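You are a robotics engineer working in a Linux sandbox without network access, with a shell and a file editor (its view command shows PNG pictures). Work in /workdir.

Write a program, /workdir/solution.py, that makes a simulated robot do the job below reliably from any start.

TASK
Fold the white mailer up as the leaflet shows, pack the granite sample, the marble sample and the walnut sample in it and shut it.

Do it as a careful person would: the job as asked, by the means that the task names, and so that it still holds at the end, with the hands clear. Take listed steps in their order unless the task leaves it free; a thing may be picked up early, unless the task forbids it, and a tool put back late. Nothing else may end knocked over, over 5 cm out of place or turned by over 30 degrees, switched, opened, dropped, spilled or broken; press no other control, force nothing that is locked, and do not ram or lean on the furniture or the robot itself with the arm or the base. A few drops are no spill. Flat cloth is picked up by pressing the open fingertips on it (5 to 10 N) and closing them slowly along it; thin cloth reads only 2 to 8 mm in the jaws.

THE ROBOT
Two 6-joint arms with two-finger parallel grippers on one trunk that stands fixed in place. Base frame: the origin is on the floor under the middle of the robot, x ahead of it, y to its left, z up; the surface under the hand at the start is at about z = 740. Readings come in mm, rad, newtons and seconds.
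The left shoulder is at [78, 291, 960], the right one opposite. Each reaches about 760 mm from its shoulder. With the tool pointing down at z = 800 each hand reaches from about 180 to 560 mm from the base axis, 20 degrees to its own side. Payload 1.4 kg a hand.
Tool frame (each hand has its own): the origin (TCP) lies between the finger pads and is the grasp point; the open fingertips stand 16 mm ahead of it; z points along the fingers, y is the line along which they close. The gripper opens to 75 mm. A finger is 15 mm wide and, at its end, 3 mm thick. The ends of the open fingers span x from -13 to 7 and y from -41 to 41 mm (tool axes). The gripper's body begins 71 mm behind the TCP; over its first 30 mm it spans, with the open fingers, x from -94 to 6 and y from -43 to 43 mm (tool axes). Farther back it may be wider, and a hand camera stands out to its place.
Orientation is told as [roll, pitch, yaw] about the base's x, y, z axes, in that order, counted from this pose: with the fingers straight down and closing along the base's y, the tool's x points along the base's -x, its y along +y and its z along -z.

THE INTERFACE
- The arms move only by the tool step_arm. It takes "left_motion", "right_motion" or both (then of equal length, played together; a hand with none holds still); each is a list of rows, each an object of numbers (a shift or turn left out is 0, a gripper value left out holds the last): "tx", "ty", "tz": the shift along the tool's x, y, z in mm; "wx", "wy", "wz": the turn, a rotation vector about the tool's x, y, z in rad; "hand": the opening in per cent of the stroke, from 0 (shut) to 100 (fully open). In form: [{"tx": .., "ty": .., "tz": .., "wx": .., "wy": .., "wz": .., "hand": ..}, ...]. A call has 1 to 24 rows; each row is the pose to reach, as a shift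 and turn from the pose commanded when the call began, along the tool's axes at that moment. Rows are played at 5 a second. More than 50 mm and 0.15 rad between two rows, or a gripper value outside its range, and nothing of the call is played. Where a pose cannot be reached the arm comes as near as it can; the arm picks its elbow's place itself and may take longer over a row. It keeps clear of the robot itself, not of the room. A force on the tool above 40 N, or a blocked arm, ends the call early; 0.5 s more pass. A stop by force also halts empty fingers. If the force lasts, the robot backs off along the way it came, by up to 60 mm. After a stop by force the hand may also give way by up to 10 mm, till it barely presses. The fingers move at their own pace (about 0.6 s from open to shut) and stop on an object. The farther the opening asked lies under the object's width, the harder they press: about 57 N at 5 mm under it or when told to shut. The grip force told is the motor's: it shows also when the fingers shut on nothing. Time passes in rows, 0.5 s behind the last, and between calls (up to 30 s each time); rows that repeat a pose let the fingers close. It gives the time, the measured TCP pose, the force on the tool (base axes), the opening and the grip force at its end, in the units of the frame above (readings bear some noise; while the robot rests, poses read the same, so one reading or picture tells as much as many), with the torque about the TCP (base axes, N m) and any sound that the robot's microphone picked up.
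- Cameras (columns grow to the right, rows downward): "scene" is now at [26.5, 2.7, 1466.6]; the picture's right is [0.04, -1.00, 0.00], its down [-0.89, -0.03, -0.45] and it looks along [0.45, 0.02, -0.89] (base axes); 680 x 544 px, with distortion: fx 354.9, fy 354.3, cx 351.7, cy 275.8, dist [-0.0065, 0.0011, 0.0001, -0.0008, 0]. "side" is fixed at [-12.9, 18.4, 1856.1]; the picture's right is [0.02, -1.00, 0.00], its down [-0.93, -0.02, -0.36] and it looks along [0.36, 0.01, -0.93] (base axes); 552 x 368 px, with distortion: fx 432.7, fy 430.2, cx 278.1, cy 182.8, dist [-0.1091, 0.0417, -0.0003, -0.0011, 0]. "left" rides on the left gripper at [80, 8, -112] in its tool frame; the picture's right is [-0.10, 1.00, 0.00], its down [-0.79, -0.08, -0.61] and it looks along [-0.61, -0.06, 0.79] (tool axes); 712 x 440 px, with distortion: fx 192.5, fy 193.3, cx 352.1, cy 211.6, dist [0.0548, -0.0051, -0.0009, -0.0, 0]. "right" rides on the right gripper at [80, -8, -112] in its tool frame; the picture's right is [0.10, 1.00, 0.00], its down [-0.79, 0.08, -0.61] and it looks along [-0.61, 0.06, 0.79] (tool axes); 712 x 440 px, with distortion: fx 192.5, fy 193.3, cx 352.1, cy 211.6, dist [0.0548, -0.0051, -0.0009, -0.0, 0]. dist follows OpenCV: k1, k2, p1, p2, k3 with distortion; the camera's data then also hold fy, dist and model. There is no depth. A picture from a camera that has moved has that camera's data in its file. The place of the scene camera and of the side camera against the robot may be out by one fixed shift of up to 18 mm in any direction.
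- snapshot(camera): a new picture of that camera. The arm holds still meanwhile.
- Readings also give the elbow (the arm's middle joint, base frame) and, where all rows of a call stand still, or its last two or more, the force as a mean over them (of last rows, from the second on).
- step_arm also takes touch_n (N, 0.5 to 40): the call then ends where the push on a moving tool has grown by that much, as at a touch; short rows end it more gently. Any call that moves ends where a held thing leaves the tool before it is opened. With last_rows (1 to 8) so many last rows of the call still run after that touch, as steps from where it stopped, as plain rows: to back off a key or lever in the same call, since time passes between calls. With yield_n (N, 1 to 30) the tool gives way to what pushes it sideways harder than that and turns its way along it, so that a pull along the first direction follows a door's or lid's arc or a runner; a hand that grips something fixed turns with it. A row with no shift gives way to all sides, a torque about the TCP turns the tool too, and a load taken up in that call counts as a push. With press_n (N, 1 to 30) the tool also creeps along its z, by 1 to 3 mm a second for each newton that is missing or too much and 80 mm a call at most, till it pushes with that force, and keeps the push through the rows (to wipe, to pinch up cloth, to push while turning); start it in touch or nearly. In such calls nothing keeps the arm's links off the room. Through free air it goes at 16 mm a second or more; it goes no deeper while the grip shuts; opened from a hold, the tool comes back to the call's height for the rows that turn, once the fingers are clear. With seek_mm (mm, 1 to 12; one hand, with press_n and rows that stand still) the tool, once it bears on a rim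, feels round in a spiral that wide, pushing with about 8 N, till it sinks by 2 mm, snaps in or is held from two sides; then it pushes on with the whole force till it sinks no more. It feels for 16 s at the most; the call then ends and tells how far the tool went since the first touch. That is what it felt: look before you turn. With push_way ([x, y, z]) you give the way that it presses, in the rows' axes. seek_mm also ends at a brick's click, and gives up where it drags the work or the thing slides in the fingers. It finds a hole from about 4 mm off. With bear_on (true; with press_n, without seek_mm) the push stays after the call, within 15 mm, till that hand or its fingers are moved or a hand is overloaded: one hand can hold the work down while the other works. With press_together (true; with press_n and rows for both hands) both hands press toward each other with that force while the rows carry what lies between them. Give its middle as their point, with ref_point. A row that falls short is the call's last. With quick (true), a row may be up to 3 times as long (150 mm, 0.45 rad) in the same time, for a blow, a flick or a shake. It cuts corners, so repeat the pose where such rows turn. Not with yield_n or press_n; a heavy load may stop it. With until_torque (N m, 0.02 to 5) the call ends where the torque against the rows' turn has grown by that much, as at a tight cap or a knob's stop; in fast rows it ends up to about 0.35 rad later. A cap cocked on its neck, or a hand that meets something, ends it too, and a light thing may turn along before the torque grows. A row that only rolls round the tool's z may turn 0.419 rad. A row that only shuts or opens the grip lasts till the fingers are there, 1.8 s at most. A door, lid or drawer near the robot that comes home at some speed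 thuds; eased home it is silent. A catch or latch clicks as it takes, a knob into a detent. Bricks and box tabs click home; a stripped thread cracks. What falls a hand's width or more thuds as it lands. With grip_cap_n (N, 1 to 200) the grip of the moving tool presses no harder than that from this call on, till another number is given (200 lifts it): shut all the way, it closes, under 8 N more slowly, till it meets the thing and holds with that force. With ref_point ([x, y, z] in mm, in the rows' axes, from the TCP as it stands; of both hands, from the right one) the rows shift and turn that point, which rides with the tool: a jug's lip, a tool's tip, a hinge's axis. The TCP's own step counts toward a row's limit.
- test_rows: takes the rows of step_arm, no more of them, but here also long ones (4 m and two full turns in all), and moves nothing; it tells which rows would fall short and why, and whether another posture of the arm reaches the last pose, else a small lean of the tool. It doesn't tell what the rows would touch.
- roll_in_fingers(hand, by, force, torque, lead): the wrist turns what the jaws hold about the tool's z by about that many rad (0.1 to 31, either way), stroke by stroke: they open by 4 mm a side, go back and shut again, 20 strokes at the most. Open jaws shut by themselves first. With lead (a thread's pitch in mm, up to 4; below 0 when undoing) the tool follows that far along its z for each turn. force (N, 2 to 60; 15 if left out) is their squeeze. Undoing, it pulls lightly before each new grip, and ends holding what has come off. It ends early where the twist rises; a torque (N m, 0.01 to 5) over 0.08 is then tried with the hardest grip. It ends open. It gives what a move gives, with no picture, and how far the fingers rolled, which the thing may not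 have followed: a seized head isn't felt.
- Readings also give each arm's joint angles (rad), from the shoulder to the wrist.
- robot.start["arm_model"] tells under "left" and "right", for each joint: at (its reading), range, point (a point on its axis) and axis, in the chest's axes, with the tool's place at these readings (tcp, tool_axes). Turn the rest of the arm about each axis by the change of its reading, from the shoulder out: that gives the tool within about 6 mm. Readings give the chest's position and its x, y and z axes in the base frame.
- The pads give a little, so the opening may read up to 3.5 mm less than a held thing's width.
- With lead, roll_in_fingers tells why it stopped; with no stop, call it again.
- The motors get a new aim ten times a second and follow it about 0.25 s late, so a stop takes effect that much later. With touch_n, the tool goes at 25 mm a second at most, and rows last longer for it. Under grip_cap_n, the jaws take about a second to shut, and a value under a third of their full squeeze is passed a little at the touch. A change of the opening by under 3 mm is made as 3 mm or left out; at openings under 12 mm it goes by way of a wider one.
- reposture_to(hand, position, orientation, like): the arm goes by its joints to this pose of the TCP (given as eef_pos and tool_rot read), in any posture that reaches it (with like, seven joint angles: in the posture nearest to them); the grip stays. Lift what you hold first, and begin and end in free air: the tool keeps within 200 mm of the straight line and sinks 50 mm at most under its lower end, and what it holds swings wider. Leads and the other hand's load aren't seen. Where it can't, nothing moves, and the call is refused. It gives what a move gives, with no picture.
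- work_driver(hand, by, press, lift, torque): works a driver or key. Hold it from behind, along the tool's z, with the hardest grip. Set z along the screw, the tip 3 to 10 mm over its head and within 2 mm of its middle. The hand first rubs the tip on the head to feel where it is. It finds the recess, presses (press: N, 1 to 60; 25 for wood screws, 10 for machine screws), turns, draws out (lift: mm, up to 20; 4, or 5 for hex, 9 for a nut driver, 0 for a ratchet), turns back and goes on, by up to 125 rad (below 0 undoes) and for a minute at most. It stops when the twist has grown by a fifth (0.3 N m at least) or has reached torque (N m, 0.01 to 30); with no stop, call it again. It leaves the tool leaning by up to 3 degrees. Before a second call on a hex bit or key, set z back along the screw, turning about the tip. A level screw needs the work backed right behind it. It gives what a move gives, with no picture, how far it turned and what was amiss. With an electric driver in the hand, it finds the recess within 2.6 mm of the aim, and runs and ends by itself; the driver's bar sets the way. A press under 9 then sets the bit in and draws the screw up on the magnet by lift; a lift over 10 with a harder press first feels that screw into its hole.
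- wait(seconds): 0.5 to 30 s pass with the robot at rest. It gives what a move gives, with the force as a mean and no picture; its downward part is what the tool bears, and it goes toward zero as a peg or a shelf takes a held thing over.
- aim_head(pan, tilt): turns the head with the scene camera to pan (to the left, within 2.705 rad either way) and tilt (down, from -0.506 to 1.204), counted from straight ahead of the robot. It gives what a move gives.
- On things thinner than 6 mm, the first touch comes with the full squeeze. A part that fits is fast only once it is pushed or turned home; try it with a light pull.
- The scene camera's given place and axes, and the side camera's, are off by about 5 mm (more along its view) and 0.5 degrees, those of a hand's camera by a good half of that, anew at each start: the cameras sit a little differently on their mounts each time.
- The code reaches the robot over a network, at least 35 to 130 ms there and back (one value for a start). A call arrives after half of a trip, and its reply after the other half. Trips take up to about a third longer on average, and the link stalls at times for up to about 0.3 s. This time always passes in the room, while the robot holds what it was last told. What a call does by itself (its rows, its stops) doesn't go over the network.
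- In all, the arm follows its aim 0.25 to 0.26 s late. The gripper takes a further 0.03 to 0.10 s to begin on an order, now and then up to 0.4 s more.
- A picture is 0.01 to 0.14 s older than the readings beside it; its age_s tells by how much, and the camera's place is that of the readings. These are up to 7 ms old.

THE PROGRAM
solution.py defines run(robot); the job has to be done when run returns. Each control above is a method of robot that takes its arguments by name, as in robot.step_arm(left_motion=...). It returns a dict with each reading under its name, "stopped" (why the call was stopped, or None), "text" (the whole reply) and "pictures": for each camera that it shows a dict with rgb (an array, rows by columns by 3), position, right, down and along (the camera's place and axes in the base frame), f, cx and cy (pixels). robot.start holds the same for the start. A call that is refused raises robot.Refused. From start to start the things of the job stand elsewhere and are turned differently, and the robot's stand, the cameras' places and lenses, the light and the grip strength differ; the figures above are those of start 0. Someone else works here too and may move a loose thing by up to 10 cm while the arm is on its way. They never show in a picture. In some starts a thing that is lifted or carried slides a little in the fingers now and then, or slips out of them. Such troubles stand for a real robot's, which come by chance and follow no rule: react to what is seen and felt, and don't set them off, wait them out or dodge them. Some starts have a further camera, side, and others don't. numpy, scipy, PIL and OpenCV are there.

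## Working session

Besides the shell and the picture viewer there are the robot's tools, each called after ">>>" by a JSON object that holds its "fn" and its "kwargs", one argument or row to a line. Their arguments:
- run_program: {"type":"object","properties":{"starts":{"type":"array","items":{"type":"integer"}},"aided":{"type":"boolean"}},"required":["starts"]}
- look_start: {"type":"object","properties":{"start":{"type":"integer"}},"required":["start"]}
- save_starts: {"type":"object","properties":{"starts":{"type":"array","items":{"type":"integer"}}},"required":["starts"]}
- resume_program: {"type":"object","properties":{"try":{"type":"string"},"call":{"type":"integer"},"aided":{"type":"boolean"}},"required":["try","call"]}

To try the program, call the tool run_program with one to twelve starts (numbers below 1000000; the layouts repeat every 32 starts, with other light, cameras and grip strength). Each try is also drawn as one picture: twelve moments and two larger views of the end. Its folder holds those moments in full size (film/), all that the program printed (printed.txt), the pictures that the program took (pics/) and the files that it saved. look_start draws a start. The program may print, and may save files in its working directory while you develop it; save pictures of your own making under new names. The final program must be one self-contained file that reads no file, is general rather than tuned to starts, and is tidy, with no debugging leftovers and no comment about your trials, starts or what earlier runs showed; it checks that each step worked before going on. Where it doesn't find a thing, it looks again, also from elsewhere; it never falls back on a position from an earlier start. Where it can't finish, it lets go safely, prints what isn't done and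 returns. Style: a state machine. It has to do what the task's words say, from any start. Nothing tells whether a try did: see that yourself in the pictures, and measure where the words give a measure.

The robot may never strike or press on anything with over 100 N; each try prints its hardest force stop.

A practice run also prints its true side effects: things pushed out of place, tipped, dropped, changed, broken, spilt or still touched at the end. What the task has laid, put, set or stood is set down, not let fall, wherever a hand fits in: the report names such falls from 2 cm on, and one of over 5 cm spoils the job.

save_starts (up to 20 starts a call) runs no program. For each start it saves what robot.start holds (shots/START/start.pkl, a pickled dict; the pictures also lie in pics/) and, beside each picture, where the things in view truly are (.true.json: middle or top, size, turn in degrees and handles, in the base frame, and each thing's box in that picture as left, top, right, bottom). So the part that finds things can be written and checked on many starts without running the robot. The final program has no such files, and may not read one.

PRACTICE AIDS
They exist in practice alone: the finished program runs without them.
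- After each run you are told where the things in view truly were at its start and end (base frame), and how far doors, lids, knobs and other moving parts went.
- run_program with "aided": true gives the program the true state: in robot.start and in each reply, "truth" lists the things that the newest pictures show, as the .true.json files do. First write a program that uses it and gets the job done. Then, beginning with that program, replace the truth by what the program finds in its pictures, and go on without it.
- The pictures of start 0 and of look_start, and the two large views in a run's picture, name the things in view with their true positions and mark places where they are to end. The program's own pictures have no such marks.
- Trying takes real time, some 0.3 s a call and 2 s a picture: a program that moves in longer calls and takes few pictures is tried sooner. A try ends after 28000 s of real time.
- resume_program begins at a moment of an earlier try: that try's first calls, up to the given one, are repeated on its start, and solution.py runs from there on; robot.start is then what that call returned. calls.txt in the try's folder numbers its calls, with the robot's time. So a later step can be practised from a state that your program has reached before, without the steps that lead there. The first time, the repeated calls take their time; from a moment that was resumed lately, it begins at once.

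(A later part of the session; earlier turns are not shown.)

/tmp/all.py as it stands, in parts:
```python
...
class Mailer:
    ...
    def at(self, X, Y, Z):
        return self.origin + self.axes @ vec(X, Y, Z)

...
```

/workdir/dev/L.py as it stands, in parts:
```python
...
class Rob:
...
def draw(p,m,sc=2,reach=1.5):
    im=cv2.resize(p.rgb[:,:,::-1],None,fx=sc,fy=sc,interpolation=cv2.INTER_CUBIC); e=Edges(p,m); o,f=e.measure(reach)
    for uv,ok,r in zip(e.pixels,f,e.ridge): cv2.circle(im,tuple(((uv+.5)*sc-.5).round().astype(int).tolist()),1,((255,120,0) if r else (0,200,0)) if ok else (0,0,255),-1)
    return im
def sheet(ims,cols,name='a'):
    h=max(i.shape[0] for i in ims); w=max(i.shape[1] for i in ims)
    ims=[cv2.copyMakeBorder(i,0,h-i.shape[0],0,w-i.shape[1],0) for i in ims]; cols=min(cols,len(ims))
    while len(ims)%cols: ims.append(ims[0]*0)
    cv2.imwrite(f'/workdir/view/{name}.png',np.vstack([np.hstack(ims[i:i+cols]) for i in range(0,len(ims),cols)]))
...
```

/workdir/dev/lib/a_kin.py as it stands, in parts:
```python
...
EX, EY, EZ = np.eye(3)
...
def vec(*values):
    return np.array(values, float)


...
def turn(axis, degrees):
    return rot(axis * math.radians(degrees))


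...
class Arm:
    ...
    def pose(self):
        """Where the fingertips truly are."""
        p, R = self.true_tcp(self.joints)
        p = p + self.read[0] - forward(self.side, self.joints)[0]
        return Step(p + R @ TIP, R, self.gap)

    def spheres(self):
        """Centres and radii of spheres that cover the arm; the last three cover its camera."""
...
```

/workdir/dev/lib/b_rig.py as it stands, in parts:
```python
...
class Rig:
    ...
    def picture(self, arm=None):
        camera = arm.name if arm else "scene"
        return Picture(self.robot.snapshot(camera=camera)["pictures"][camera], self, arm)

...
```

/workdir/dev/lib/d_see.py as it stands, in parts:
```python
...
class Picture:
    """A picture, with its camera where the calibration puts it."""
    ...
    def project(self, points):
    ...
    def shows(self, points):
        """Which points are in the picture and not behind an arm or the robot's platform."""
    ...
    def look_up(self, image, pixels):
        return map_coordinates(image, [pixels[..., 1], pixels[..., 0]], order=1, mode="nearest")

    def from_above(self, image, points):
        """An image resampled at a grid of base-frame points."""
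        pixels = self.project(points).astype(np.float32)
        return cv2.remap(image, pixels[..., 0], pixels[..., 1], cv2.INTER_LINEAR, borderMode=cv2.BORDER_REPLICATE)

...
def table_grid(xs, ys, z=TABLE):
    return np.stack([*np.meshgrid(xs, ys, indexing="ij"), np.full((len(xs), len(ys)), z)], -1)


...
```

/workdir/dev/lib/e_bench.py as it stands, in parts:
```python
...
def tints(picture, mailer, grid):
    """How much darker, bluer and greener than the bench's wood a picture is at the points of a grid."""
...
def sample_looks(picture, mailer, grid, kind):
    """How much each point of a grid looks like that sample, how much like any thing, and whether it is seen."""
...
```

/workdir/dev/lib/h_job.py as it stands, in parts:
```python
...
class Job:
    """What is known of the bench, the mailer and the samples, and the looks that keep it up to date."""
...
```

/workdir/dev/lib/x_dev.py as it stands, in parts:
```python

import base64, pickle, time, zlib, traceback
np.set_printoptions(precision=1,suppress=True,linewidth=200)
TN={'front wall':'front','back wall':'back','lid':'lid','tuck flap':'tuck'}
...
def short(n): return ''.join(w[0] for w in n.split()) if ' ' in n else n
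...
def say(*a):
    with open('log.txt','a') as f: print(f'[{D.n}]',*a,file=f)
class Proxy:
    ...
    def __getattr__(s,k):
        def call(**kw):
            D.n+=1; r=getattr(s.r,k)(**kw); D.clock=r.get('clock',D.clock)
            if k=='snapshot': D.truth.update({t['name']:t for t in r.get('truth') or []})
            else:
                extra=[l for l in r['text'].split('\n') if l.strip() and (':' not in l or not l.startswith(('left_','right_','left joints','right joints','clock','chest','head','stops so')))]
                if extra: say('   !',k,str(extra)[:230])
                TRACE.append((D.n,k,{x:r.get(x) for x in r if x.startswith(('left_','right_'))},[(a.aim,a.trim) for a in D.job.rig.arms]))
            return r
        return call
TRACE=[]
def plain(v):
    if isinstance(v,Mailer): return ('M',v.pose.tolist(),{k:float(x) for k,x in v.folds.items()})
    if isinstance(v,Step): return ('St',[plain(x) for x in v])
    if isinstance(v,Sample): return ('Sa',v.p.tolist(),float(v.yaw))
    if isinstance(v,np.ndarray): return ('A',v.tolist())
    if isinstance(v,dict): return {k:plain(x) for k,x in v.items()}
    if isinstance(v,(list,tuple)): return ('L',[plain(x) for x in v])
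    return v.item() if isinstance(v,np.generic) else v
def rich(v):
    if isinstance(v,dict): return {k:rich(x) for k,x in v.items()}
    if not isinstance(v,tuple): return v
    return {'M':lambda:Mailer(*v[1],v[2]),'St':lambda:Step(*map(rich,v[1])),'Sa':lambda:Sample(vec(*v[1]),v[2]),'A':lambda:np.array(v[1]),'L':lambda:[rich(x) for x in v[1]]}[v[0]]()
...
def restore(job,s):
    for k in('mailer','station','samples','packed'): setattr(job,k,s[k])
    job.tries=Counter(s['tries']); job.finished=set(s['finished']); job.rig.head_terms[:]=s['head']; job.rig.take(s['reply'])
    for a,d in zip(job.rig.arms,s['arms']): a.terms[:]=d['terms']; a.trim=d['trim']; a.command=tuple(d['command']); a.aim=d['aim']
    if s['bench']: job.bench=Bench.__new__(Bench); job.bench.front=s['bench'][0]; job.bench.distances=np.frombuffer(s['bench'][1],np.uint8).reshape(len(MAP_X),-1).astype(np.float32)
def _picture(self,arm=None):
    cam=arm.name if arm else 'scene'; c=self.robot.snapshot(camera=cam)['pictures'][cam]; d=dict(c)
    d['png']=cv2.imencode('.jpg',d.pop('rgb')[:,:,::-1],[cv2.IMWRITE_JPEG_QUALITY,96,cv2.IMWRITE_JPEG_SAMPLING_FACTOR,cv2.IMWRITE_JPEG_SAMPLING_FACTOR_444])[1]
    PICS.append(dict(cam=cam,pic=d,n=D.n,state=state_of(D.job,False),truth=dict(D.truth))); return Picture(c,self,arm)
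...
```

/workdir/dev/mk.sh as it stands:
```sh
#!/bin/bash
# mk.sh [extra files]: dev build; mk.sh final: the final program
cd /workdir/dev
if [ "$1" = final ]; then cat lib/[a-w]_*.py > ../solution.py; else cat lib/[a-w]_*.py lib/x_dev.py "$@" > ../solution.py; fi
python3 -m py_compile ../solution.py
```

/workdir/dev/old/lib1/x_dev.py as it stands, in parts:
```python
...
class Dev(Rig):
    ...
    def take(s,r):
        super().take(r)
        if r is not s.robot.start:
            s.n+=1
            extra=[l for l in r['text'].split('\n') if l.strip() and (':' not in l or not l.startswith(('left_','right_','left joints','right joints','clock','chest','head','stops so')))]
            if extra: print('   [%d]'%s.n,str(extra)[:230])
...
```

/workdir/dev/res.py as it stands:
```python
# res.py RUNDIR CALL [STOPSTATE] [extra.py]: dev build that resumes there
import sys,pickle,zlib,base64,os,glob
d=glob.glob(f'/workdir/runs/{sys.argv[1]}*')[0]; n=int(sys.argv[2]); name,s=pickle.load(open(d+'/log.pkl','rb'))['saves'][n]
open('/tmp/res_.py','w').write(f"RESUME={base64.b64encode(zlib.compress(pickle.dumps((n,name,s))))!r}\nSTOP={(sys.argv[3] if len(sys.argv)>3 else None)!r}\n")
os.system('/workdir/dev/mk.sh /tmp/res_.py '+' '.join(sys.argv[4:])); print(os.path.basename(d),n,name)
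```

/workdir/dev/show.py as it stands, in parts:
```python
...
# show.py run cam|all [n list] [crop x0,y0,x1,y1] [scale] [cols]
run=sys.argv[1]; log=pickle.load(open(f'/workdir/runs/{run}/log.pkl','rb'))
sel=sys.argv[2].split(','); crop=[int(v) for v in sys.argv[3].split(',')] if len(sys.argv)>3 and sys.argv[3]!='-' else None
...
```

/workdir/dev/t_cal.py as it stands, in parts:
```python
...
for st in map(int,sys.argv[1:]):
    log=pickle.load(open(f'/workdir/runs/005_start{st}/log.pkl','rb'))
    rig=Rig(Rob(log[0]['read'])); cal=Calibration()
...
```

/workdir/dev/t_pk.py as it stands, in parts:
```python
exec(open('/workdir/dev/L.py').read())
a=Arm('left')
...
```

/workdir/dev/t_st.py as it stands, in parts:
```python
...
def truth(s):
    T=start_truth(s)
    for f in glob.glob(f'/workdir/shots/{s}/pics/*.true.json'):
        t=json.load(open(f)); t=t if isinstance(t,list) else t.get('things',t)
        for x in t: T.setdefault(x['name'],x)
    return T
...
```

```bash
cd /workdir/runs; cut -c1-200 052_start9/log.txt; cut -c1-260 052_start1/log.txt | head -60; cut -c1-260 052_start0/log.txt | sed -n '8,62p'
```

```text
[0] >>> survey  t=0 real=0
[3]    track 1 share 1.00 moved 7.2 [ 469.9  -23.7 -132.9]
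[6]    track 3 share 0.45 moved 2.5 [ 470.9  -21.6 -132.8]
[6]    track 3 share 0.45 moved 4.3 [ 471.2  -21.7 -132.8]
[6]    track 3 share 0.47 moved 10.2 [ 471.9  -22.9 -132.8]
[6]    track 3 share 0.45 moved 17.9 [ 471.1  -21.2 -132.8]
[6] END the mailer is not seen
[6] STOPPED at survey t=7 real=12
[0] >>> survey  t=0 real=0
[3]    track 1 share 1.00 moved 14.1 [556.  -63.5 110.8]
[6]    track 3 share 0.60 moved 9.6 [546.8 -62.7 110.6]
[6]    track 3 share 0.60 moved 4.3 [546.8 -62.8 110.6]
[6]    track 3 share 0.59 moved 14.8 [546.7 -62.1 110.6]
[6]    track 3 share 0.61 moved 13.4 [546.4 -60.7 110.7]
[6]    = [546.4 -60.7 110.7]/[558. -57. 111.] 
[6] >>> calibrate  t=6 real=12
[31]    = [560.5 -58.5 110.7]/[558. -57. 111.] 
[31] >>> find samples  t=42 real=41
[39]    = [560.4 -58.1 110.7]/[558. -57. 111.]  gra=[399. 367.  76.]/[399. 372. 749.  73.] mar=[540. 322. 160.]/[542. 326. 749. 154.] wal=[ 530. -338.  168.]/[ 539. -361.  749.  164.]
[39] >>> clear bench  t=53 real=55
[42]    locate walnut [ 538. -372.  160.] 0.62 [ 539. -361.  749.  164.]
[44]    locate walnut [ 540. -370.  160.] 0.30 [ 539. -361.  749.  164.]
[44]    TROUBLE <run_path>.Trouble: the walnut sample is not where it was ['draw_sample 1656', 'approach 1639']
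[60]    = [560.4 -58.5 110.7]/[558. -57. 111.]  gra=[399. 367.  76.]/[399. 372. 749.  73.] mar=[540. 322. 160.]/[542. 326. 749. 154.] wal=?/[ 539. -361.  749.  164.]
[60] >>> find samples 1 t=78 real=73
[68]    = [560.4 -58.5 110.7]/[558. -57. 111.]  gra=[399. 367.  76.]/[399. 372. 749.  73.] mar=[540. 322. 160.]/[542. 326. 749. 154.] wal=[ 533. -363.  164.]/[ 539. -361.  749.  164.]
[68] >>> place mailer  t=82 real=80
[85]    track 3 share 0.16 moved 5.8 [480.5  13.9 161.6]
[85]    track 3 share 0.91 moved 3.9 [504.9  15.3 144.8]
[85]    track 3 share 0.91 moved 9.8 [505.   15.2 144.8]
[85]    track 3 share 0.91 moved 17.0 [504.9  15.3 144.8]
[85]    = [504.9  15.3 144.8]/[502.  17. 145.] 
[85] >>> place mailer 1 t=109 real=114
[101]    track 3 share 0.11 moved 5.9 [454.3  29.8 205.1]
[101]    track 3 share 0.94 moved 5.0 [474.9  34.4 177.4]
[101]    track 3 share 0.94 moved 14.4 [475.   34.4 177.4]
[101]    track 3 share 0.94 moved 12.7 [474.9  34.5 177.4]
[101]    = [474.9  34.4 177.4]/[472.  36. 177.] 
[101] >>> place mailer 2 t=136 real=146
[117]    track 3 share 0.12 moved 9.0 [453.4  28.2 223.6]
[117]    track 3 share 0.97 moved 11.4 [450.4  30.1 199.2]
[117]    track 3 share 0.97 moved 14.2 [450.3  30.1 199.2]
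[117]    = [450.4  30.1 199.2]/[ 448.   32. -161.] 
[117] >>> place mailer 3 t=161 real=175
[132]    track 3 share 0.18 moved 3.1 [438.7  19.4 232.9]
[132]    track 3 share 0.97 moved 6.8 [442.8  22.  218.9]
[132]    track 3 share 0.97 moved 7.2 [442.7  22.  218.9]
[132]    track 3 share 0.97 moved 17.0 [442.7  22.  218.9]
[132]    = [442.8  22.  218.9]/[ 440.   24. -141.] 
[132] >>> place mailer 4 t=184 real=204
[147]    track 3 share 0.23 moved 8.8 [434.7  -6.2 270.8]
[147]    track 3 share 0.88 moved 14.5 [439.8  -3.9 255.7]
[147]    track 3 share 0.88 moved 10.0 [439.8  -3.9 255.7]
[147]    track 3 share 0.88 moved 22.2 [439.8  -3.9 255.7]
[147]    = [439.8  -3.9 255.7]/[ 437.   -2. -104.] 
[147] >>> place mailer 5 t=209 real=238
[163]    track 3 share 0.87 moved 13.4 [440.5 -10.3 263.9]
[163]    = [440.5 -10.3 263.9]/[438.  -8. -96.] 
[163] >>> refine calibration  t=231 real=264
[200]    = [439.6 -10.  263.8]/[438.  -8. -96.] 
[200] >>> front wall  t=279 real=309
[208]    ! step_arm ['right hand out of reach, approached as far as the arm can: row 13 (row 13: the arm would meet the other arm; short by 14.0 mm and 0.035 rad)']
[208]    TROUBLE <run_path>.Trouble: a move ended early: out of reach ['scoop 1059', 'engage 1047', 'swing 986']
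[211]    ! step_arm ['right hand out of reach, approached as far as the arm can: row 2 (row 2: the arm would meet the other arm; short by 14.0 mm and 0.0 rad)']
[212]    ! step_arm ['right hand out of reach, approached as far as the arm can: row 1 (row 1: the arm would meet the other arm; short by 13.0 mm and 0.0 rad)']
[224]    = [439.9  -9.9 263.8]/[438.  -8. -96.] 
[224] >>> front wall 1 t=314 real=348
[233]    ! step_arm ['right hand out of reach, approached as far as the arm can: row 13 (row 13: the arm would meet the other arm; short by 19.0 mm and 0.035 rad)']
[6] >>> calibrate  t=6 real=12
[31]    = [344.7 -36.2 -82.9]/[340. -38. -83.] 
[31] >>> find samples  t=41 real=43
[39]    = [344.7 -36.  -82.9]/[340. -38. -83.]  gra=[288. 335.  80.]/[283. 331. 749.  82.] mar=[478. 267.  16.]/[475. 270. 749.  10.] wal=[ 513. -380.   68.]/[ 514. -388.  749.   70.]
[39] >>> clear bench  t=51 real=56
[41]    locate marble [482. 277.  12.] 0.67 [475. 270. 749.  10.]
[43]    locate marble [482. 275.  12.] 0.66 [475. 270. 749.  10.]
[51]    locate marble [468. 342.  20.] 0.56 [471. 338. 749.  20.]
[55]    = [344.8 -36.5 -82.9]/[340. -38. -83.]  gra=[288. 335.  80.]/[283. 331. 749.  82.] mar=[468. 342.  20.]/[471. 338. 749.  20.] wal=[ 513. -380.   68.]/[ 514. -388.  749.   70.]
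[55] >>> place mailer  t=72 real=75
[70]    track 3 share 0.87 moved 8.1 [375.2 -12.3 -89.6]
[70]    = [375.2 -12.3 -89.6]/[370. -13. -89.] 
[70] >>> refine calibration  t=89 real=98
[107]    = [374.8 -12.8 -89.6]/[370. -13. -89.] 
[107] >>> front wall  t=135 real=142
[149]    track 3 share 0.88 moved 3.7 [376.8 -13.9 -88.5]
[149]    = [376.8 -13.9 -88.5]/[372. -15. -88.] front=94/94 lfe=-39/-41 rfe=-40/-41 
[149] >>> lift lid  t=215 real=241
[171]    track 2 share 0.97 moved 3.1 [378.9 -16.  -88.5]
[198]    = [377.3 -13.8 -88.3]/[372. -15. -88.] front=94/94 back=39/-0 lfe=-39/-41 rfe=-40/-41 rw=28/33 
[198] >>> back wall  t=310 real=361
[222]    = [376.4 -15.  -88.5]/[372. -15. -88.] front=87/94 back=93/-0 lfe=-39/-41 lbe=-27/-28 rfe=-40/-41 rbe=-27/0 rw=27/27 
[222] >>> left ears  t=370 real=438
[253]    track 3 share 0.84 moved 11.9 [381.8 -17.7 -91.5]
[253]    = [381.8 -17.7 -91.5]/[377. -17. -91.] front=81/88 back=86/93 lfe=94/93 lbe=85/-28 rfe=-39/-41 rbe=-27/-28 rw=27/27 
[253] >>> right ears  t=450 real=550
[284]    = [382.7 -17.1 -91.5]/[378. -18. -91.] front=82/82 back=70/87 lfe=95/93 lbe=84/83 rfe=94/92 rw=28/34 
[284] >>> square walls  t=531 real=643
[307]    = [382.7 -17.3 -91.5]/[378. -18. -91.] front=92/83 back=92/70 lfe=94/93 lbe=86/83 rfe=95/92 rw=34/34 
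[307] >>> left side  t=582 real=699
[349]    = [383.8 -18.5 -91.6]/[378. -18. -91.] front=91/91 back=87/92 lbe=90/83 lt=83/69 li=90/109 rfe=94/92 rw=34/34 
[349] >>> flatten wing  t=661 real=800
[368]    track 3 share 0.71 moved 0.8 [384.1 -17.9 -91.4]
[368]    = [384.1 -17.9 -91.4]/[379. -18. -91.] front=91/91 back=88/87 lo=88/51 lt=83/48 li=90/58 rfe=94/92 rw=-26/-4 
[368] >>> right side  t=699 real=843
[370]    track 1 share 0.80 moved 0.9 [384.4 -18.1 -91.1]
[374]    track 2 share 0.76 moved 0.5 [384.5 -18.1 -91.4]
[386]    track 2 share 0.65 moved 1.2 [385.4 -18.6 -91.5]
[386]    track 2 share 0.56 moved 9.9 [393.1 -17.8 -94.3]
[386]    track 2 share 0.63 moved 4.9 [385.5 -18.9 -91.5]
[386]    track 2 share 0.63 moved 14.2 [385.3 -18.7 -91.5]
[409]    track 3 share 0.72 moved 5.2 [382.5 -16.4 -92.2]
[409]    = [382.5 -16.4 -92.2]/[377. -20. -93.] front=90/91 back=90/74 lbe=90/83 lo=88/51 lt=83/48 li=90/58 rw=-23/-4 ro=49/51 rt=46/29 ri=54/67 
[409] >>> right side 1 t=779 real=941
[411]    track 1 share 0.81 moved 3.9 [382.3 -20.  -92.5]
[416]    track 2 share 0.78 moved 1.8 [382.9 -15.6 -92.7]
[439]    track 3 share 0.63 moved 4.5 [383.3 -20.1 -92.7]
[439]    track 3 share 0.33 moved 1.3 [414.4 -44.5 -92.5]
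[439]    track 3 share 0.56 moved 12.3 [383.9 -10.  -92.7]
[439]    track 3 share 0.33 moved 9.9 [414.  -43.4 -92.4]
[439]    = [383.3 -20.1 -92.7]/[378. -20. -93.] front=91/91 back=89/83 lbe=90/83 lo=90/50 lt=83/48 li=90/58 rw=-20/-4 ro=10/16 rt=18/29 ri=18/74 
[439] >>> right side 2 t=834 real=1013
[441]    track 1 share 0.65 moved 2.5 [384.  -18.3 -92.4]
[446]    track 2 share 0.77 moved 2.5 [383.6 -18.4 -93.2]
[464]    track 3 share 0.67 moved 3.4 [384.  -21.3 -92.9]
```

```bash
cd /workdir/dev; cat > V.py <<'E'
# helpers for looking at dev logs
exec(open('/workdir/dev/L.py').read())
src=open('/workdir/dev/lib/x_dev.py').read(); exec(src[src.index('def plain'):src.index('def _picture')])
np.set_printoptions(precision=1,suppress=True,linewidth=200)
_L={}
def load(run):
    if run not in _L: _L[run]=pickle.load(open(glob.glob(f'/workdir/runs/{run}*')[0]+'/log.pkl','rb')) if '_start' not in run else pickle.load(open(f'/workdir/runs/{run}/log.pkl','rb'))
    return _L[run]
def job_at(run,n):
    """job, picture, truth of picture call n"""
    L=load(run); e=next(e for e in L['pics'] if e['n']>=n); s=rich(e['state']); job=Job(Rob(s['reply'])); restore(job,s)
    k=[k for k in L['saves'] if k<=e['n']]
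    b=rich(L['saves'][max(k)][1])['bench'] if k else None
    if b: restore(job,s|dict(bench=b))
    d=dict(e['pic']); d['rgb']=cv2.imdecode(d['png'],1)[:,:,::-1]
    return job,Picture(d,job.rig,getattr(job.rig,e['cam'],None)),e['truth']
def trace(run,a,b,arms='lr',base=False):
    L=load(run)
    for t in L['trace']:
        if a<=t[1][0]<=b:
            n,k,r,aims=rich(t); job=job_at(run,max([e['n'] for e in L['pics'] if e['n']<=n] or [n]))[0]; job.rig.take(r); out=f'{n}'
            nxt=[rich(u)[3] for u in L['trace'] if u[1][0]>n][:1] or [aims]
            for h,(aim,trim) in zip(job.hands,nxt[0]):
                if h.arm.name[0] in arms:
                    A,o=(np.eye(3),vec(0,0,740)) if base else (h.axes,job.mailer.origin)
                    out+=f' {h.arm.name[0]} aim{(aim.p-o)@A} at{(h.arm.pose().p-o)@A} F{(h.arm.force@A).round().astype(int)} g{h.arm.gap:.0f}'
            print(out)
def crop(p,im,centre,w,h,sc):
    c=(p.project(centre)*sc).astype(int); im=cv2.copyMakeBorder(im,h,h,w,w,0); return im[c[1]+h//2:c[1]+h//2+h,c[0]+w//2:c[0]+w//2+w]
def view(run,ns,w=400,h=300,sc=2,cols=3,edges=True,at=(0,20,40)):
    ims=[]
    for n in ns:
        job,p,T=job_at(run,n); s=sc*(1 if p.arm else 1.6)
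        im=draw(p,job.mailer,s) if edges else cv2.resize(p.rgb[:,:,::-1],None,fx=s,fy=s,interpolation=cv2.INTER_CUBIC)
        ims.append(crop(p,im,job.mailer.at(*at),w,h,s)); cv2.putText(ims[-1],str(n),(3,14),0,.5,(0,0,255))
    sheet(ims,cols)
E
python3 - <<'E'
exec(open('/workdir/dev/V.py').read())
trace('052_start1',68,82,base=True); print(); trace('052_start0',326,341,'l'); print(); trace('052_start4',326,341,'l')
E
```

```text
69 l aim[594.3  35.1  58.5] at[589.9  44.   65.1] F[-8  3 -1] g0 r aim[ 498.3 -162.8   58.5] at[ 499.2 -162.6   59.2] F[-4 -1  1] g0
70 l aim[594.3  35.1  58.5] at[594.5  35.9  59.4] F[-10   3   0] g0 r aim[ 498.3 -162.8   58.5] at[ 499.2 -162.5   59.2] F[-4 -1  1] g0
72 l aim[594.3  35.1  11.5] at[594.3  36.5  13.6] F[-1 -1  2] g0 r aim[ 498.3 -162.8   11.5] at[ 498.3 -163.1   12.3] F[-1  0  2] g0
73 l aim[594.3  35.1  11.5] at[593.1  35.1  10.6] F[-10   3   2] g0 r aim[ 498.3 -162.8   11.5] at[ 498.3 -163.1   12.5] F[0 0 1] g0
74 l aim[594.3  35.1  11.5] at[595.8  34.6  11.6] F[ 0  0 -1] g0 r aim[ 498.3 -162.8   11.5] at[ 498.3 -163.1   12.4] F[ 0 -1  0] g0
75 l aim[594.3  35.1  11.5] at[593.   35.5   8.9] F[ 7 -1 -1] g0 r aim[ 498.3 -162.8   11.5] at[ 498.3 -163.1   12.4] F[-1  0  0] g0
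76 l aim[594.3  35.1   3.5] at[590.9  38.5   0.9] F[-7  3 10] g0 r aim[ 498.3 -162.8    3.5] at[ 498.2 -165.1    2.2] F[ 1 -1  8] g0
77 l aim[594.3  35.1   0.9] at[590.7  38.3   0.7] F[ 2  2 14] g0 r aim[ 498.3 -162.8    2.2] at[ 498.2 -165.4    2. ] F[2 0 8] g0
78 l aim[425.5 101.9   0.7] at[431.1 101.9  -1. ] F[ 6  2 10] g0 r aim[521.6 -96.1   2. ] at[519.1 -97.9   2.3] F[-11  -6   7] g0
79 l aim[425.5 101.9   0.7] at[424.  101.7  -0.5] F[8 0 8] g0 r aim[521.6 -96.1   2. ] at[523.1 -94.    2.4] F[-7 -4  8] g0
80 l aim[425.5 101.9  58.5] at[421.5 101.6  56.8] F[ 0  0 -1] g0 r aim[521.6 -96.1  58.5] at[524.1 -93.2  57.4] F[-10  -3   0] g0
81 l aim[390.5 225.  130. ] at[390.  223.5 129.9] F[ 1  1 -1] g0 r aim[ 390.5 -245.   130. ] at[ 414.7 -230.   130.8] F[4 1 0] g0
82 l aim[390.5 225.  130. ] at[390.  223.4 129.9] F[ 0 -1 -2] g0 r aim[ 390.5 -245.   130. ] at[ 389.8 -244.5  128.4] F[6 1 1] g0

328 l aim[266.9 -11.4  60. ] at[266.3 -11.8  61.1] F[0 0 2] g0
329 l aim[227.9 -11.3   6. ] at[227.9 -12.9   6. ] F[ 2  3 -5] g0
330 l aim[116.  -11.1 100.9] at[112.2 -11.3 102.4] F[ 4 -3  0] g75
331 l aim[ 95.6 -11.1  47.6] at[ 99.2 -12.2  47.9] F[1 0 4] g72
332 l aim[ 96.4 -11.1  23.4] at[96.3 -9.9 25.1] F[1 0 2] g31
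333 l aim[ 93.7 -11.1  10. ] at[94.1 -8.9 12.4] F[2 0 4] g34
334 l aim[ 93.7 -11.1  10. ] at[93.7 -9.6 10.9] F[1 1 3] g34
335 l aim[ 93.7 -11.1  10. ] at[93.4 -9.9 10.2] F[1 1 3] g35
336 l aim[ 93.7 -11.1  10. ] at[ 93.7 -10.2   9.2] F[-1  5  0] g35
337 l aim[107.2 -11.1  12. ] at[107.1  -9.6  10.2] F[0 1 0] g9
338 l aim[107.2 -11.1  90. ] at[108.  -15.3  86.6] F[ 3 -2 -1] g36
339 l aim[106.9 -11.1  77. ] at[107.4 -15.9  74.5] F[-1  0  2] g0
340 l aim[106.9 -11.1  77. ] at[105.9 -11.5  76.6] F[ 2 -3  1] g0
341 l aim[106.9 -11.1  77. ] at[107.  -10.7  76.9] F[ 0 -1 -1] g0

327 l aim[266.9 -11.   60. ] at[267.6  -8.7  59.5] F[-1 -1  0] g0
328 l aim[227.9 -10.9   6. ] at[228.2 -11.6   5.2] F[0 0 0] g0
329 l aim[116.  -10.5 100.9] at[112.4  -9.2 102.4] F[0 0 1] g75
330 l aim[ 95.6 -10.5  47.6] at[98.2 -9.7 46.8] F[0 0 4] g72
331 l aim[ 96.4 -10.5  23.4] at[97.  -7.2 24.1] F[-2  0  2] g32
332 l aim[ 93.7 -10.5  10. ] at[93.8 -7.  11.2] F[-1  1  2] g35
333 l aim[ 93.7 -10.5  10. ] at[93.6 -8.  10.3] F[-2  3  1] g35
334 l aim[ 93.7 -10.5  10. ] at[93.3 -9.4  9.9] F[-2  4 -1] g35
335 l aim[ 93.7 -10.5  10. ] at[ 92.9 -10.3   9.9] F[-2  4 -2] g35
336 l aim[107.2 -10.5  12. ] at[106.2 -11.   11.6] F[-3  5  0] g9
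337 l aim[107.2 -10.5  90. ] at[109.2 -15.3  88.3] F[-2  1 -2] g36
338 l aim[106.9 -10.5  77. ] at[108.  -15.3  76.8] F[-2  3  0] g0
339 l aim[106.9 -10.5  77. ] at[107.3 -11.9  76.9] F[ 2 -2  0] g0
340 l aim[106.9 -10.5  77. ] at[105.6  -9.9  76.8] F[ 2 -3  0] g0
341 l aim[106.9 -10.5  77. ] at[106.7  -9.8  76.7] F[-3  3 -1] g0
```

```bash
cd /workdir/dev; python3 - <<'E'
exec(open('/workdir/dev/V.py').read())
names=['up']*6+['fore']*6+['w4','w5']+['f%d'%(i//2) for i in range(18)]+['b1','b2','b3','b4','m1','m2','c1','c2','cam']
def gap(job):
    (a,ra),(b,rb)=[x.spheres() for x in job.rig.arms]; d=cdist(a,b)-ra[:,None]-rb; i,j=np.unravel_index(d.argmin(),d.shape); return round(d.min(),1),names[i],names[j]
for run in('052_start1','052_start0','052_start4'):
    L=load(run); job=job_at(run,L['pics'][-1]['n'])[0]; out=[]
    for t in L['trace']:
        n,k,r,aims=rich(t); job.rig.take(r); g=gap(job)
        if g[0]<22: out.append((n,)+g)
    print(run,[f'{n}:{g:.0f} {a}-{b}' for n,g,a,b in out][:40])
trace('052_start1',205,212)
E
grep -n "other arm" ../runs/052_start*/log.txt | cut -c1-60 | head -20
```

```text
052_start1 []
052_start0 ['124:15 cam-b3', '126:21 cam-f8', '331:21 f6-b3', '333:21 b1-b3', '334:21 b1-b3', '335:20 b1-b3', '336:21 b1-f8', '390:19 b4-f6', '392:20 b4-b2', '393:18 f8-b2', '394:17 f8-b2', '395:18 f8-b2', '422:18 b4-b2', '423:16 f8-b2', '424:17 f8-b2', '425:18 f8-b2', '450:18 b4-f7', '451:19 b4-b2', '452:17 b4-b2', '453:18 f8-b2', '491:20 b4-f7', '492:22 b4-b2', '493:19 b4-b2', '494:18 b4-b2', '495:20 f8-b2', '496:19 b4-b2', '520:19 b4-f7', '521:19 b4-b2', '522:18 b4-b2', '523:18 f8-b2']
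052_start4 ['129:15 cam-b3', '131:19 cam-f8', '330:21 f6-b3', '332:21 b1-b3', '333:21 b1-f8', '334:20 b1-f8', '335:20 b1-f8', '655:15 cam-b4', '656:15 cam-b4', '675:17 b3-cam', '676:17 b3-cam']
205 l aim[-15.  18.   4.] at[-10.9  16.4  -0.1] F[ 0 -3 26] g0 r aim[238.9 -23.6 130. ] at[239.4 -23.7 131. ] F[ 0 -1  0] g0
208 l aim[-15.  18.   4.] at[-11.1  16.3  -0.1] F[ 1 -1 27] g0 r aim[ 55.9 -95.9  72.5] at[ 55.9 -95.9  72.5] F[ 2  0 -1] g28
209 l aim[-15.  18.   4.] at[-11.1  16.3  -0.1] F[ 0 -1 27] g0 r aim[ 55.9 -95.9  72.5] at[ 55.7 -95.7  72.7] F[-1  1  0] g38
210 l aim[-15.  18.   4.] at[-11.1  16.3  -0.1] F[ 1  0 26] g0 r aim[ 55.9 -95.9  72.5] at[ 55.8 -95.8  72.7] F[-1  0  1] g38
211 l aim[-15.  18.   4.] at[-11.1  16.2  -0.1] F[ 0 -1 27] g0 r aim[ 56.6 -98.3  84.2] at[ 56.6 -98.3  84.2] F[-4  4 -1] g38
212 l aim[-15.  18.   4.] at[-11.1  16.3  -0.1] F[ 0 -2 27] g0 r aim[ 56.6 -98.5  84.4] at[ 56.6 -98.5  84.4] F[-2  2 -1] g38
../runs/052_start1/log.txt:54:[208]    ! step_arm ['right ha
../runs/052_start1/log.txt:56:[211]    ! step_arm ['right ha
../runs/052_start1/log.txt:57:[212]    ! step_arm ['right ha
../runs/052_start1/log.txt:60:[233]    ! step_arm ['right ha
../runs/052_start1/log.txt:62:[236]    ! step_arm ['right ha
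../runs/052_start1/log.txt:63:[237]    ! step_arm ['right ha
../runs/052_start1/log.txt:66:[257]    ! step_arm ['right ha
../runs/052_start1/log.txt:68:[260]    ! step_arm ['right ha
../runs/052_start1/log.txt:69:[261]    ! step_arm ['right ha
../runs/052_start1/log.txt:72:[281]    ! step_arm ['right ha
../runs/052_start1/log.txt:74:[284]    ! step_arm ['right ha
../runs/052_start1/log.txt:75:[285]    ! step_arm ['right ha
../runs/052_start1/log.txt:78:[306]    ! step_arm ['right ha
../runs/052_start1/log.txt:80:[309]    ! step_arm ['right ha
../runs/052_start1/log.txt:81:[310]    ! step_arm ['right ha
```

```bash
cd /workdir/dev; python3 - <<'E'
exec(open('/workdir/dev/V.py').read())
ims=[]
for run,n,kind in(('052_start1',34,'walnut'),('052_start1',36,'walnut'),('052_start1',42,'walnut'),('052_start1',44,'walnut'),('052_start4',473,'walnut'),('052_start0',41,'marble'),('052_start4',411,'granite'),('052_start4',466,'marble')):
    job,p,T=job_at(run,n); t=T[kind+' sample']; c=vec(*t['centre']); g=table_grid(c[0]+np.arange(90,-90,-1.2),c[1]+np.arange(90,-90,-1.2),c[2])
    own,thing,seen=sample_looks(p,job.mailer,g,kind)
    ims.append(np.vstack([p.from_above(p.rgb[:,:,::-1].copy(),g),(np.dstack([seen*.4,thing,own])*255).astype(np.uint8)])); print(p.arm and p.arm.name,end=' ')
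sheet(ims,8)
E
```

```text
left None right right right left left None 
```

View /workdir/view/a.png

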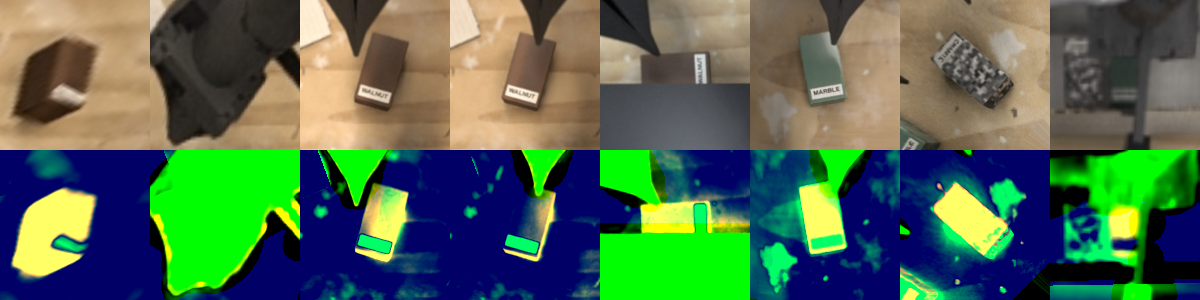

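```bash
cd /workdir/dev; python3 - <<'E'
exec(open('/workdir/dev/V.py').read())
np.set_printoptions(precision=2)
for run,n,kind,dy in(('052_start1',42,'walnut',-10),('052_start1',44,'walnut',-9),('052_start4',566,'walnut',-5),('052_start4',560,'walnut',-5),('052_start1',33,'walnut',0),('052_start0',41,'marble',6),('052_start0',51,'marble',3)):
    job,p,T=job_at(run,n); t=T[kind+' sample']; c=vec(*t['centre'])+(0,dy,0); g=table_grid(c[0]+np.arange(90,-90,-1.2),c[1]+np.arange(90,-90,-1.2),c[2]+9)
    l=(g-c)@turn(EZ,t['yaw']); top=(abs(l[...,0])<16)&(abs(l[...,1])<20)&p.shows(g); wood=((abs(l[...,0])>35)|(abs(l[...,1])>55))&p.shows(g)
    V=np.dstack(tints(p,job.mailer,g))
    print(n,kind,'top',*np.percentile(V[top],[5,50,95],axis=0).T,'wood',*np.percentile(V[wood],[5,50,95],axis=0).T)
job,p,T=job_at('052_start4',473); print(p.place)
xs=np.arange(170,210,.5); v=p.look_up(p.bright,p.project(np.array([(x,-120,740) for x in xs]))); print(xs[np.diff(v).argmax()])
job,p,T=job_at('052_start4',494); print(p.arm,p.place)
job,p,T=job_at('052_start4',495); print(p.arm,p.place); xs=np.arange(170,230,.5); v=p.look_up(p.bright,p.project(np.array([(x,-60,740) for x in xs]))); print(xs[np.diff(v).argmax()])
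E
```

```text
42 walnut top [0.59 0.75 0.83] [-0.06  0.02  0.07] [-0.09 -0.05 -0.02] wood [-0.49 -0.05  0.28] [-0.08  0.    0.28] [-0.03  0.01  0.12]
44 walnut top [0.23 0.38 0.57] [-0.04  0.05  0.08] [-0.09 -0.05 -0.03] wood [-0.49 -0.21  0.32] [-0.1  -0.02  0.26] [-0.05 -0.    0.1 ]
566 walnut top [0.25 1.02 1.11] [-0.14  0.01  0.22] [-0.14 -0.07  0.07] wood [-0.11  0.06  0.3 ] [-0.08 -0.03  0.07] [-0.04 -0.01  0.02]
560 walnut top [0.55 0.65 0.79] [-0.02  0.07  0.12] [-0.08 -0.04 -0.01] wood [-0.09  0.07  0.33] [-0.08 -0.02  0.05] [-0.04 -0.01  0.02]
33 walnut top [0.29 0.81 0.87] [-0.18 -0.09  0.13] [-0.16 -0.12  0.02] wood [-0.17 -0.04  0.11] [-0.07  0.01  0.16] [-0.03  0.    0.05]
41 marble top [-0.24  0.25  0.32] [0.34 0.42 0.44] [0.16 0.31 0.33] wood [-0.17  0.09  0.41] [-0.04  0.04  0.2 ] [-0.02  0.01  0.07]
51 marble top [-0.25  0.14  0.42] [0.32 0.36 0.39] [0.14 0.26 0.31] wood [-0.11  0.04  0.54] [-0.08 -0.01  0.06] [-0.04 -0.01  0.02]
[ 147.79 -242.68  951.05]
188.5
None [  43.11    5.11 1465.82]
None [  43.11    5.11 1465.82]
188.0
```

```bash
cd /workdir/dev; python3 - <<'E'
exec(open('/workdir/dev/V.py').read())
view('052_start0',[347,348,349,366],400,300,2.2,4,False,(-60,0,40)); a=cv2.imread('/workdir/view/a.png')
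view('052_start4',[706,707,708,785],400,300,2.2,4,True,(0,0,50)); b=cv2.imread('/workdir/view/a.png')
cv2.imwrite('/workdir/view/a.png',np.vstack([a,b]))
E
```

```text
(no output)
```

View /workdir/view/a.png

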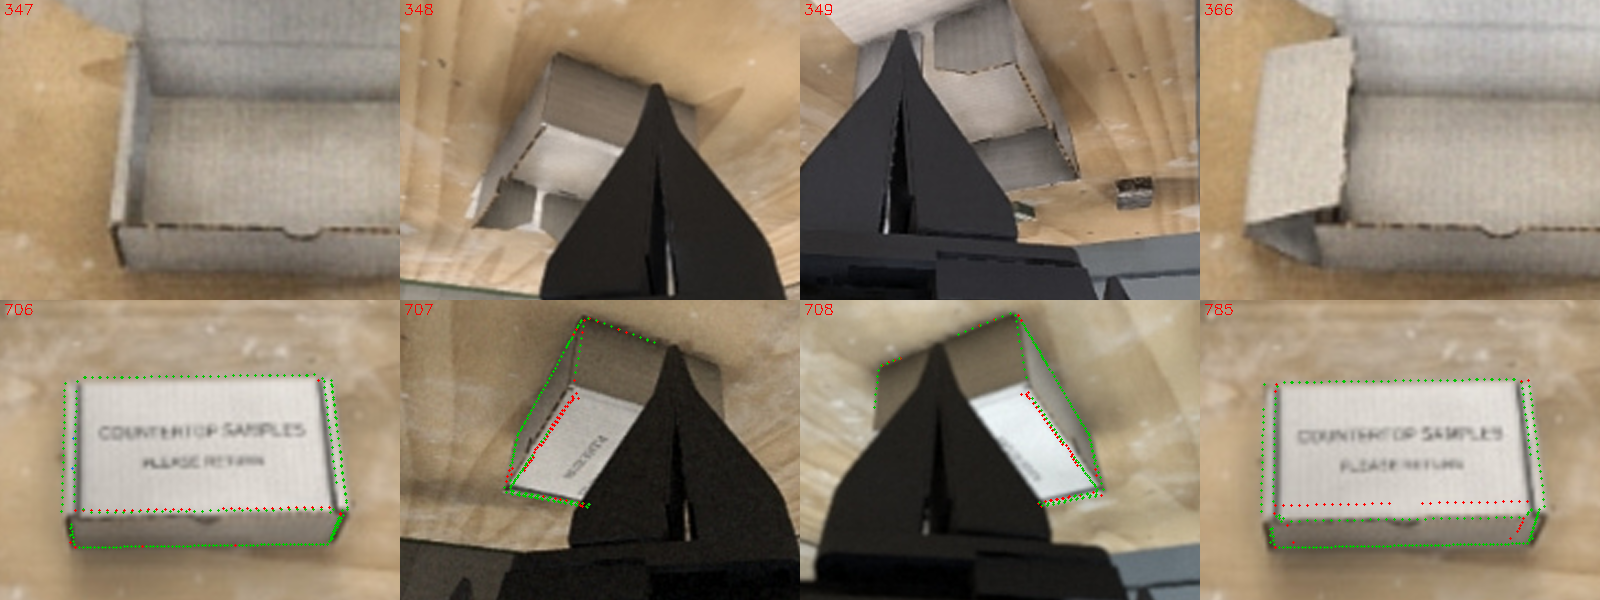

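```bash
cd /workdir/dev
python3 - <<'E'
s=open('lib/x_dev.py').read()
s=s.replace('''for a in D.job.rig.arms]))
''','''for a in D.job.rig.arms]))
                if PEEK and D.n>=PEEK[0] and k=='step_arm': peek(r)
''')
s=s.replace('''TRACE=[]
''','''TRACE=[]; PEEK=None
def peek(r):
    job=D.job; job.rig.take(r); D.truth={}; f=sys._getframe(); where=''
    while f:
        if f.f_code.co_name not in('peek','call','play','move','swing','<listcomp>') and not where: where=f'{f.f_code.co_name}:{f.f_lineno}'
        f=f.f_back
    for c in PEEK[1]: job.rig.picture(getattr(job.rig,c,None))
    h=getattr(job,PEEK[2]); T={TN[k[13:]]:t['now'] for k,t in D.truth.items() if k[13:] in TN}; c=D.truth.get('white mailer')
    say('     ',where,h.place,(h.arm.force@h.axes).round().astype(int),f'g{h.arm.gap:.0f}',*[f'{short(k)}={v:.0f}' for k,v in T.items() if short(k) in PEEK[3].split()],c['centre'][:2]+[c['yaw']] if c else '')
''').replace('import base64, pickle,','import base64, sys, pickle,')
open('lib/x_dev.py','w').write(s)
E
cat > /tmp/e.py <<'E'
PEEK=(327,['scene','right'],'left','lo lt li lfe lbe front back')
E
python3 res.py 052_start0 307 "flatten wing" /tmp/e.py; sed -n '305,309p' ../runs/052_start0/calls.txt | cut -c1-100
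```

```text
052_start0 307 left side
305 582.5 s snapshot
306 582.5 s snapshot
307 582.6 s snapshot
308 589.0 s step_arm
309 589.1 s snapshot
```

>>> {"fn": "resume_program", "kwargs": {
  "try": "052_start0",
  "call": 307,
  "aided": true
}}

```text
start 0: the program ran to its end; ended at 663 s after 76 calls; force stops 0; side effects: none; picture: runs/053_start0/film.png
truly, at the start (base frame, mm): white mailer middle [340.0, -38.0, 741.0], turned -83.0 degrees; granite sample middle [283.0, 331.0, 749.0], turned -8.0 degrees; white mailer inside top [344.0, -37.0, 743.0], turned -83.0 degrees; marble sample middle [475.0, 270.0, 749.0], turned -80.0 degrees; walnut sample middle [514.0, -388.0, 749.0], turned 160.0 degrees; white mailer right front ear middle [266.0, -180.0, 741.0], turned to -0.0 degrees (shut 90.0, open 0.0); white mailer right outer wall middle [358.0, -176.0, 741.0], turned to 0.0 degrees (shut 90.0, open 0.0); white mailer right wall top middle [362.0, -211.0, 741.0], turned to 0.0 degrees (shut 90.0, open 0.0); white mailer front wall middle [248.0, -49.0, 741.0], turned to 0.0 degrees (shut 90.0, open 0.0); white mailer left inner wall middle [313.0, 170.0, 741.0], turned to 0.0 degrees (shut 90.0, open 0.0); white mailer right inner wall middle [366.0, -245.0, 741.0], turned to 0.0 degrees (shut 90.0, open 0.0); white mailer left wall top middle [318.0, 136.0, 741.0], turned to 0.0 degrees (shut 90.0, open 0.0); white mailer left outer wall middle [322.0, 101.0, 741.0], turned to 0.0 degrees (shut 90.0, open 0.0); white mailer right back ear middle [448.0, -157.0, 741.0], turned to 0.0 degrees (shut 90.0, open 0.0); white mailer left front ear middle [232.0, 82.0, 741.0], turned to -0.0 degrees (shut 90.0, open 0.0);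 white mailer back wall middle [432.0, -26.0, 741.0], turned to -0.0 degrees (shut 90.0, open 0.0)
truly, at the end (base frame, mm): white mailer middle [379.0, -17.0, 741.0], turned -91.0 degrees; granite sample middle [283.0, 331.0, 749.0], turned -8.0 degrees; white mailer inside top [383.0, -17.0, 743.0], turned -91.0 degrees; marble sample middle [471.0, 338.0, 749.0], turned -70.0 degrees; walnut sample middle [514.0, -388.0, 749.0], turned 160.0 degrees; white mailer right inner wall middle [375.0, -227.0, 742.0], turned to -0.0 degrees (shut 90.0, open 0.0); white mailer right lid wing middle [430.0, -135.0, 866.0], turned to 34.2 degrees (shut 90.0, open 0.0); white mailer right wall top middle [375.0, -192.0, 742.0], turned to -0.0 degrees (shut 90.0, open 0.0); white mailer left wall top middle [380.0, 88.0, 806.0], turned to 69.4 degrees (shut 90.0, open 0.0); white mailer right front ear middle [343.0, -120.0, 771.0], turned to 92.5 degrees (shut 90.0, open 0.0); white mailer left lid wing middle [446.0, 102.0, 865.0], turned to 1.4 degrees (shut 90.0, open 0.0); white mailer right outer wall middle [376.0, -157.0, 742.0], turned to 0.0 degrees (shut 90.0, open 0.0); white mailer left front ear middle [347.0, 88.0, 771.0], turned to 89.6 degrees (shut 90.0, open 0.0); white mailer left outer wall middle [380.0, 91.0, 773.0], turned to 89.9 degrees (shut 90.0, open 0.0); white mailer left inner wall middle [380.0, 84.0, 776.0], turned to 109.1 degrees (shut 90.0, open 0.0); white mailer right back ear middle [412.0, -122.0, 773.0], turned to 91.1 degrees (shut 90.0, open 0.0)
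truly, parts that move: white mailer right front ear turns from 90 (shut) to 0 (open) degrees: -0 at the start, -73.3 to 157.1 on the way, 92.5 at the end; white mailer right outer wall turns from 90 (shut) to 0 (open) degrees: 0 at the start, 0 to 0 on the way, 0 at the end; white mailer right wall top turns from 90 (shut) to 0 (open) degrees: 0 at the start, 0 to 0 on the way, -0 at the end; white mailer front wall turns from 90 (shut) to 0 (open) degrees: 0 at the start, 0 to 159.5 on the way, 90.6 at the end; white mailer left inner wall turns from 90 (shut) to 0 (open) degrees: 0 at the start, -1.3 to 109.8 on the way, 109.1 at the end; white mailer right inner wall turns from 90 (shut) to 0 (open) degrees: 0 at the start, 0 to 0 on the way, -0 at the end; white mailer left wall top turns from 90 (shut) to 0 (open) degrees: 0 at the start, 0 to 99.3 on the way, 69.4 at the end; white mailer left outer wall turns from 90 (shut) to 0 (open) degrees: 0 at the start, -0.1 to 90.4 on the way, 89.9 at the end
end flatten wing {}
```

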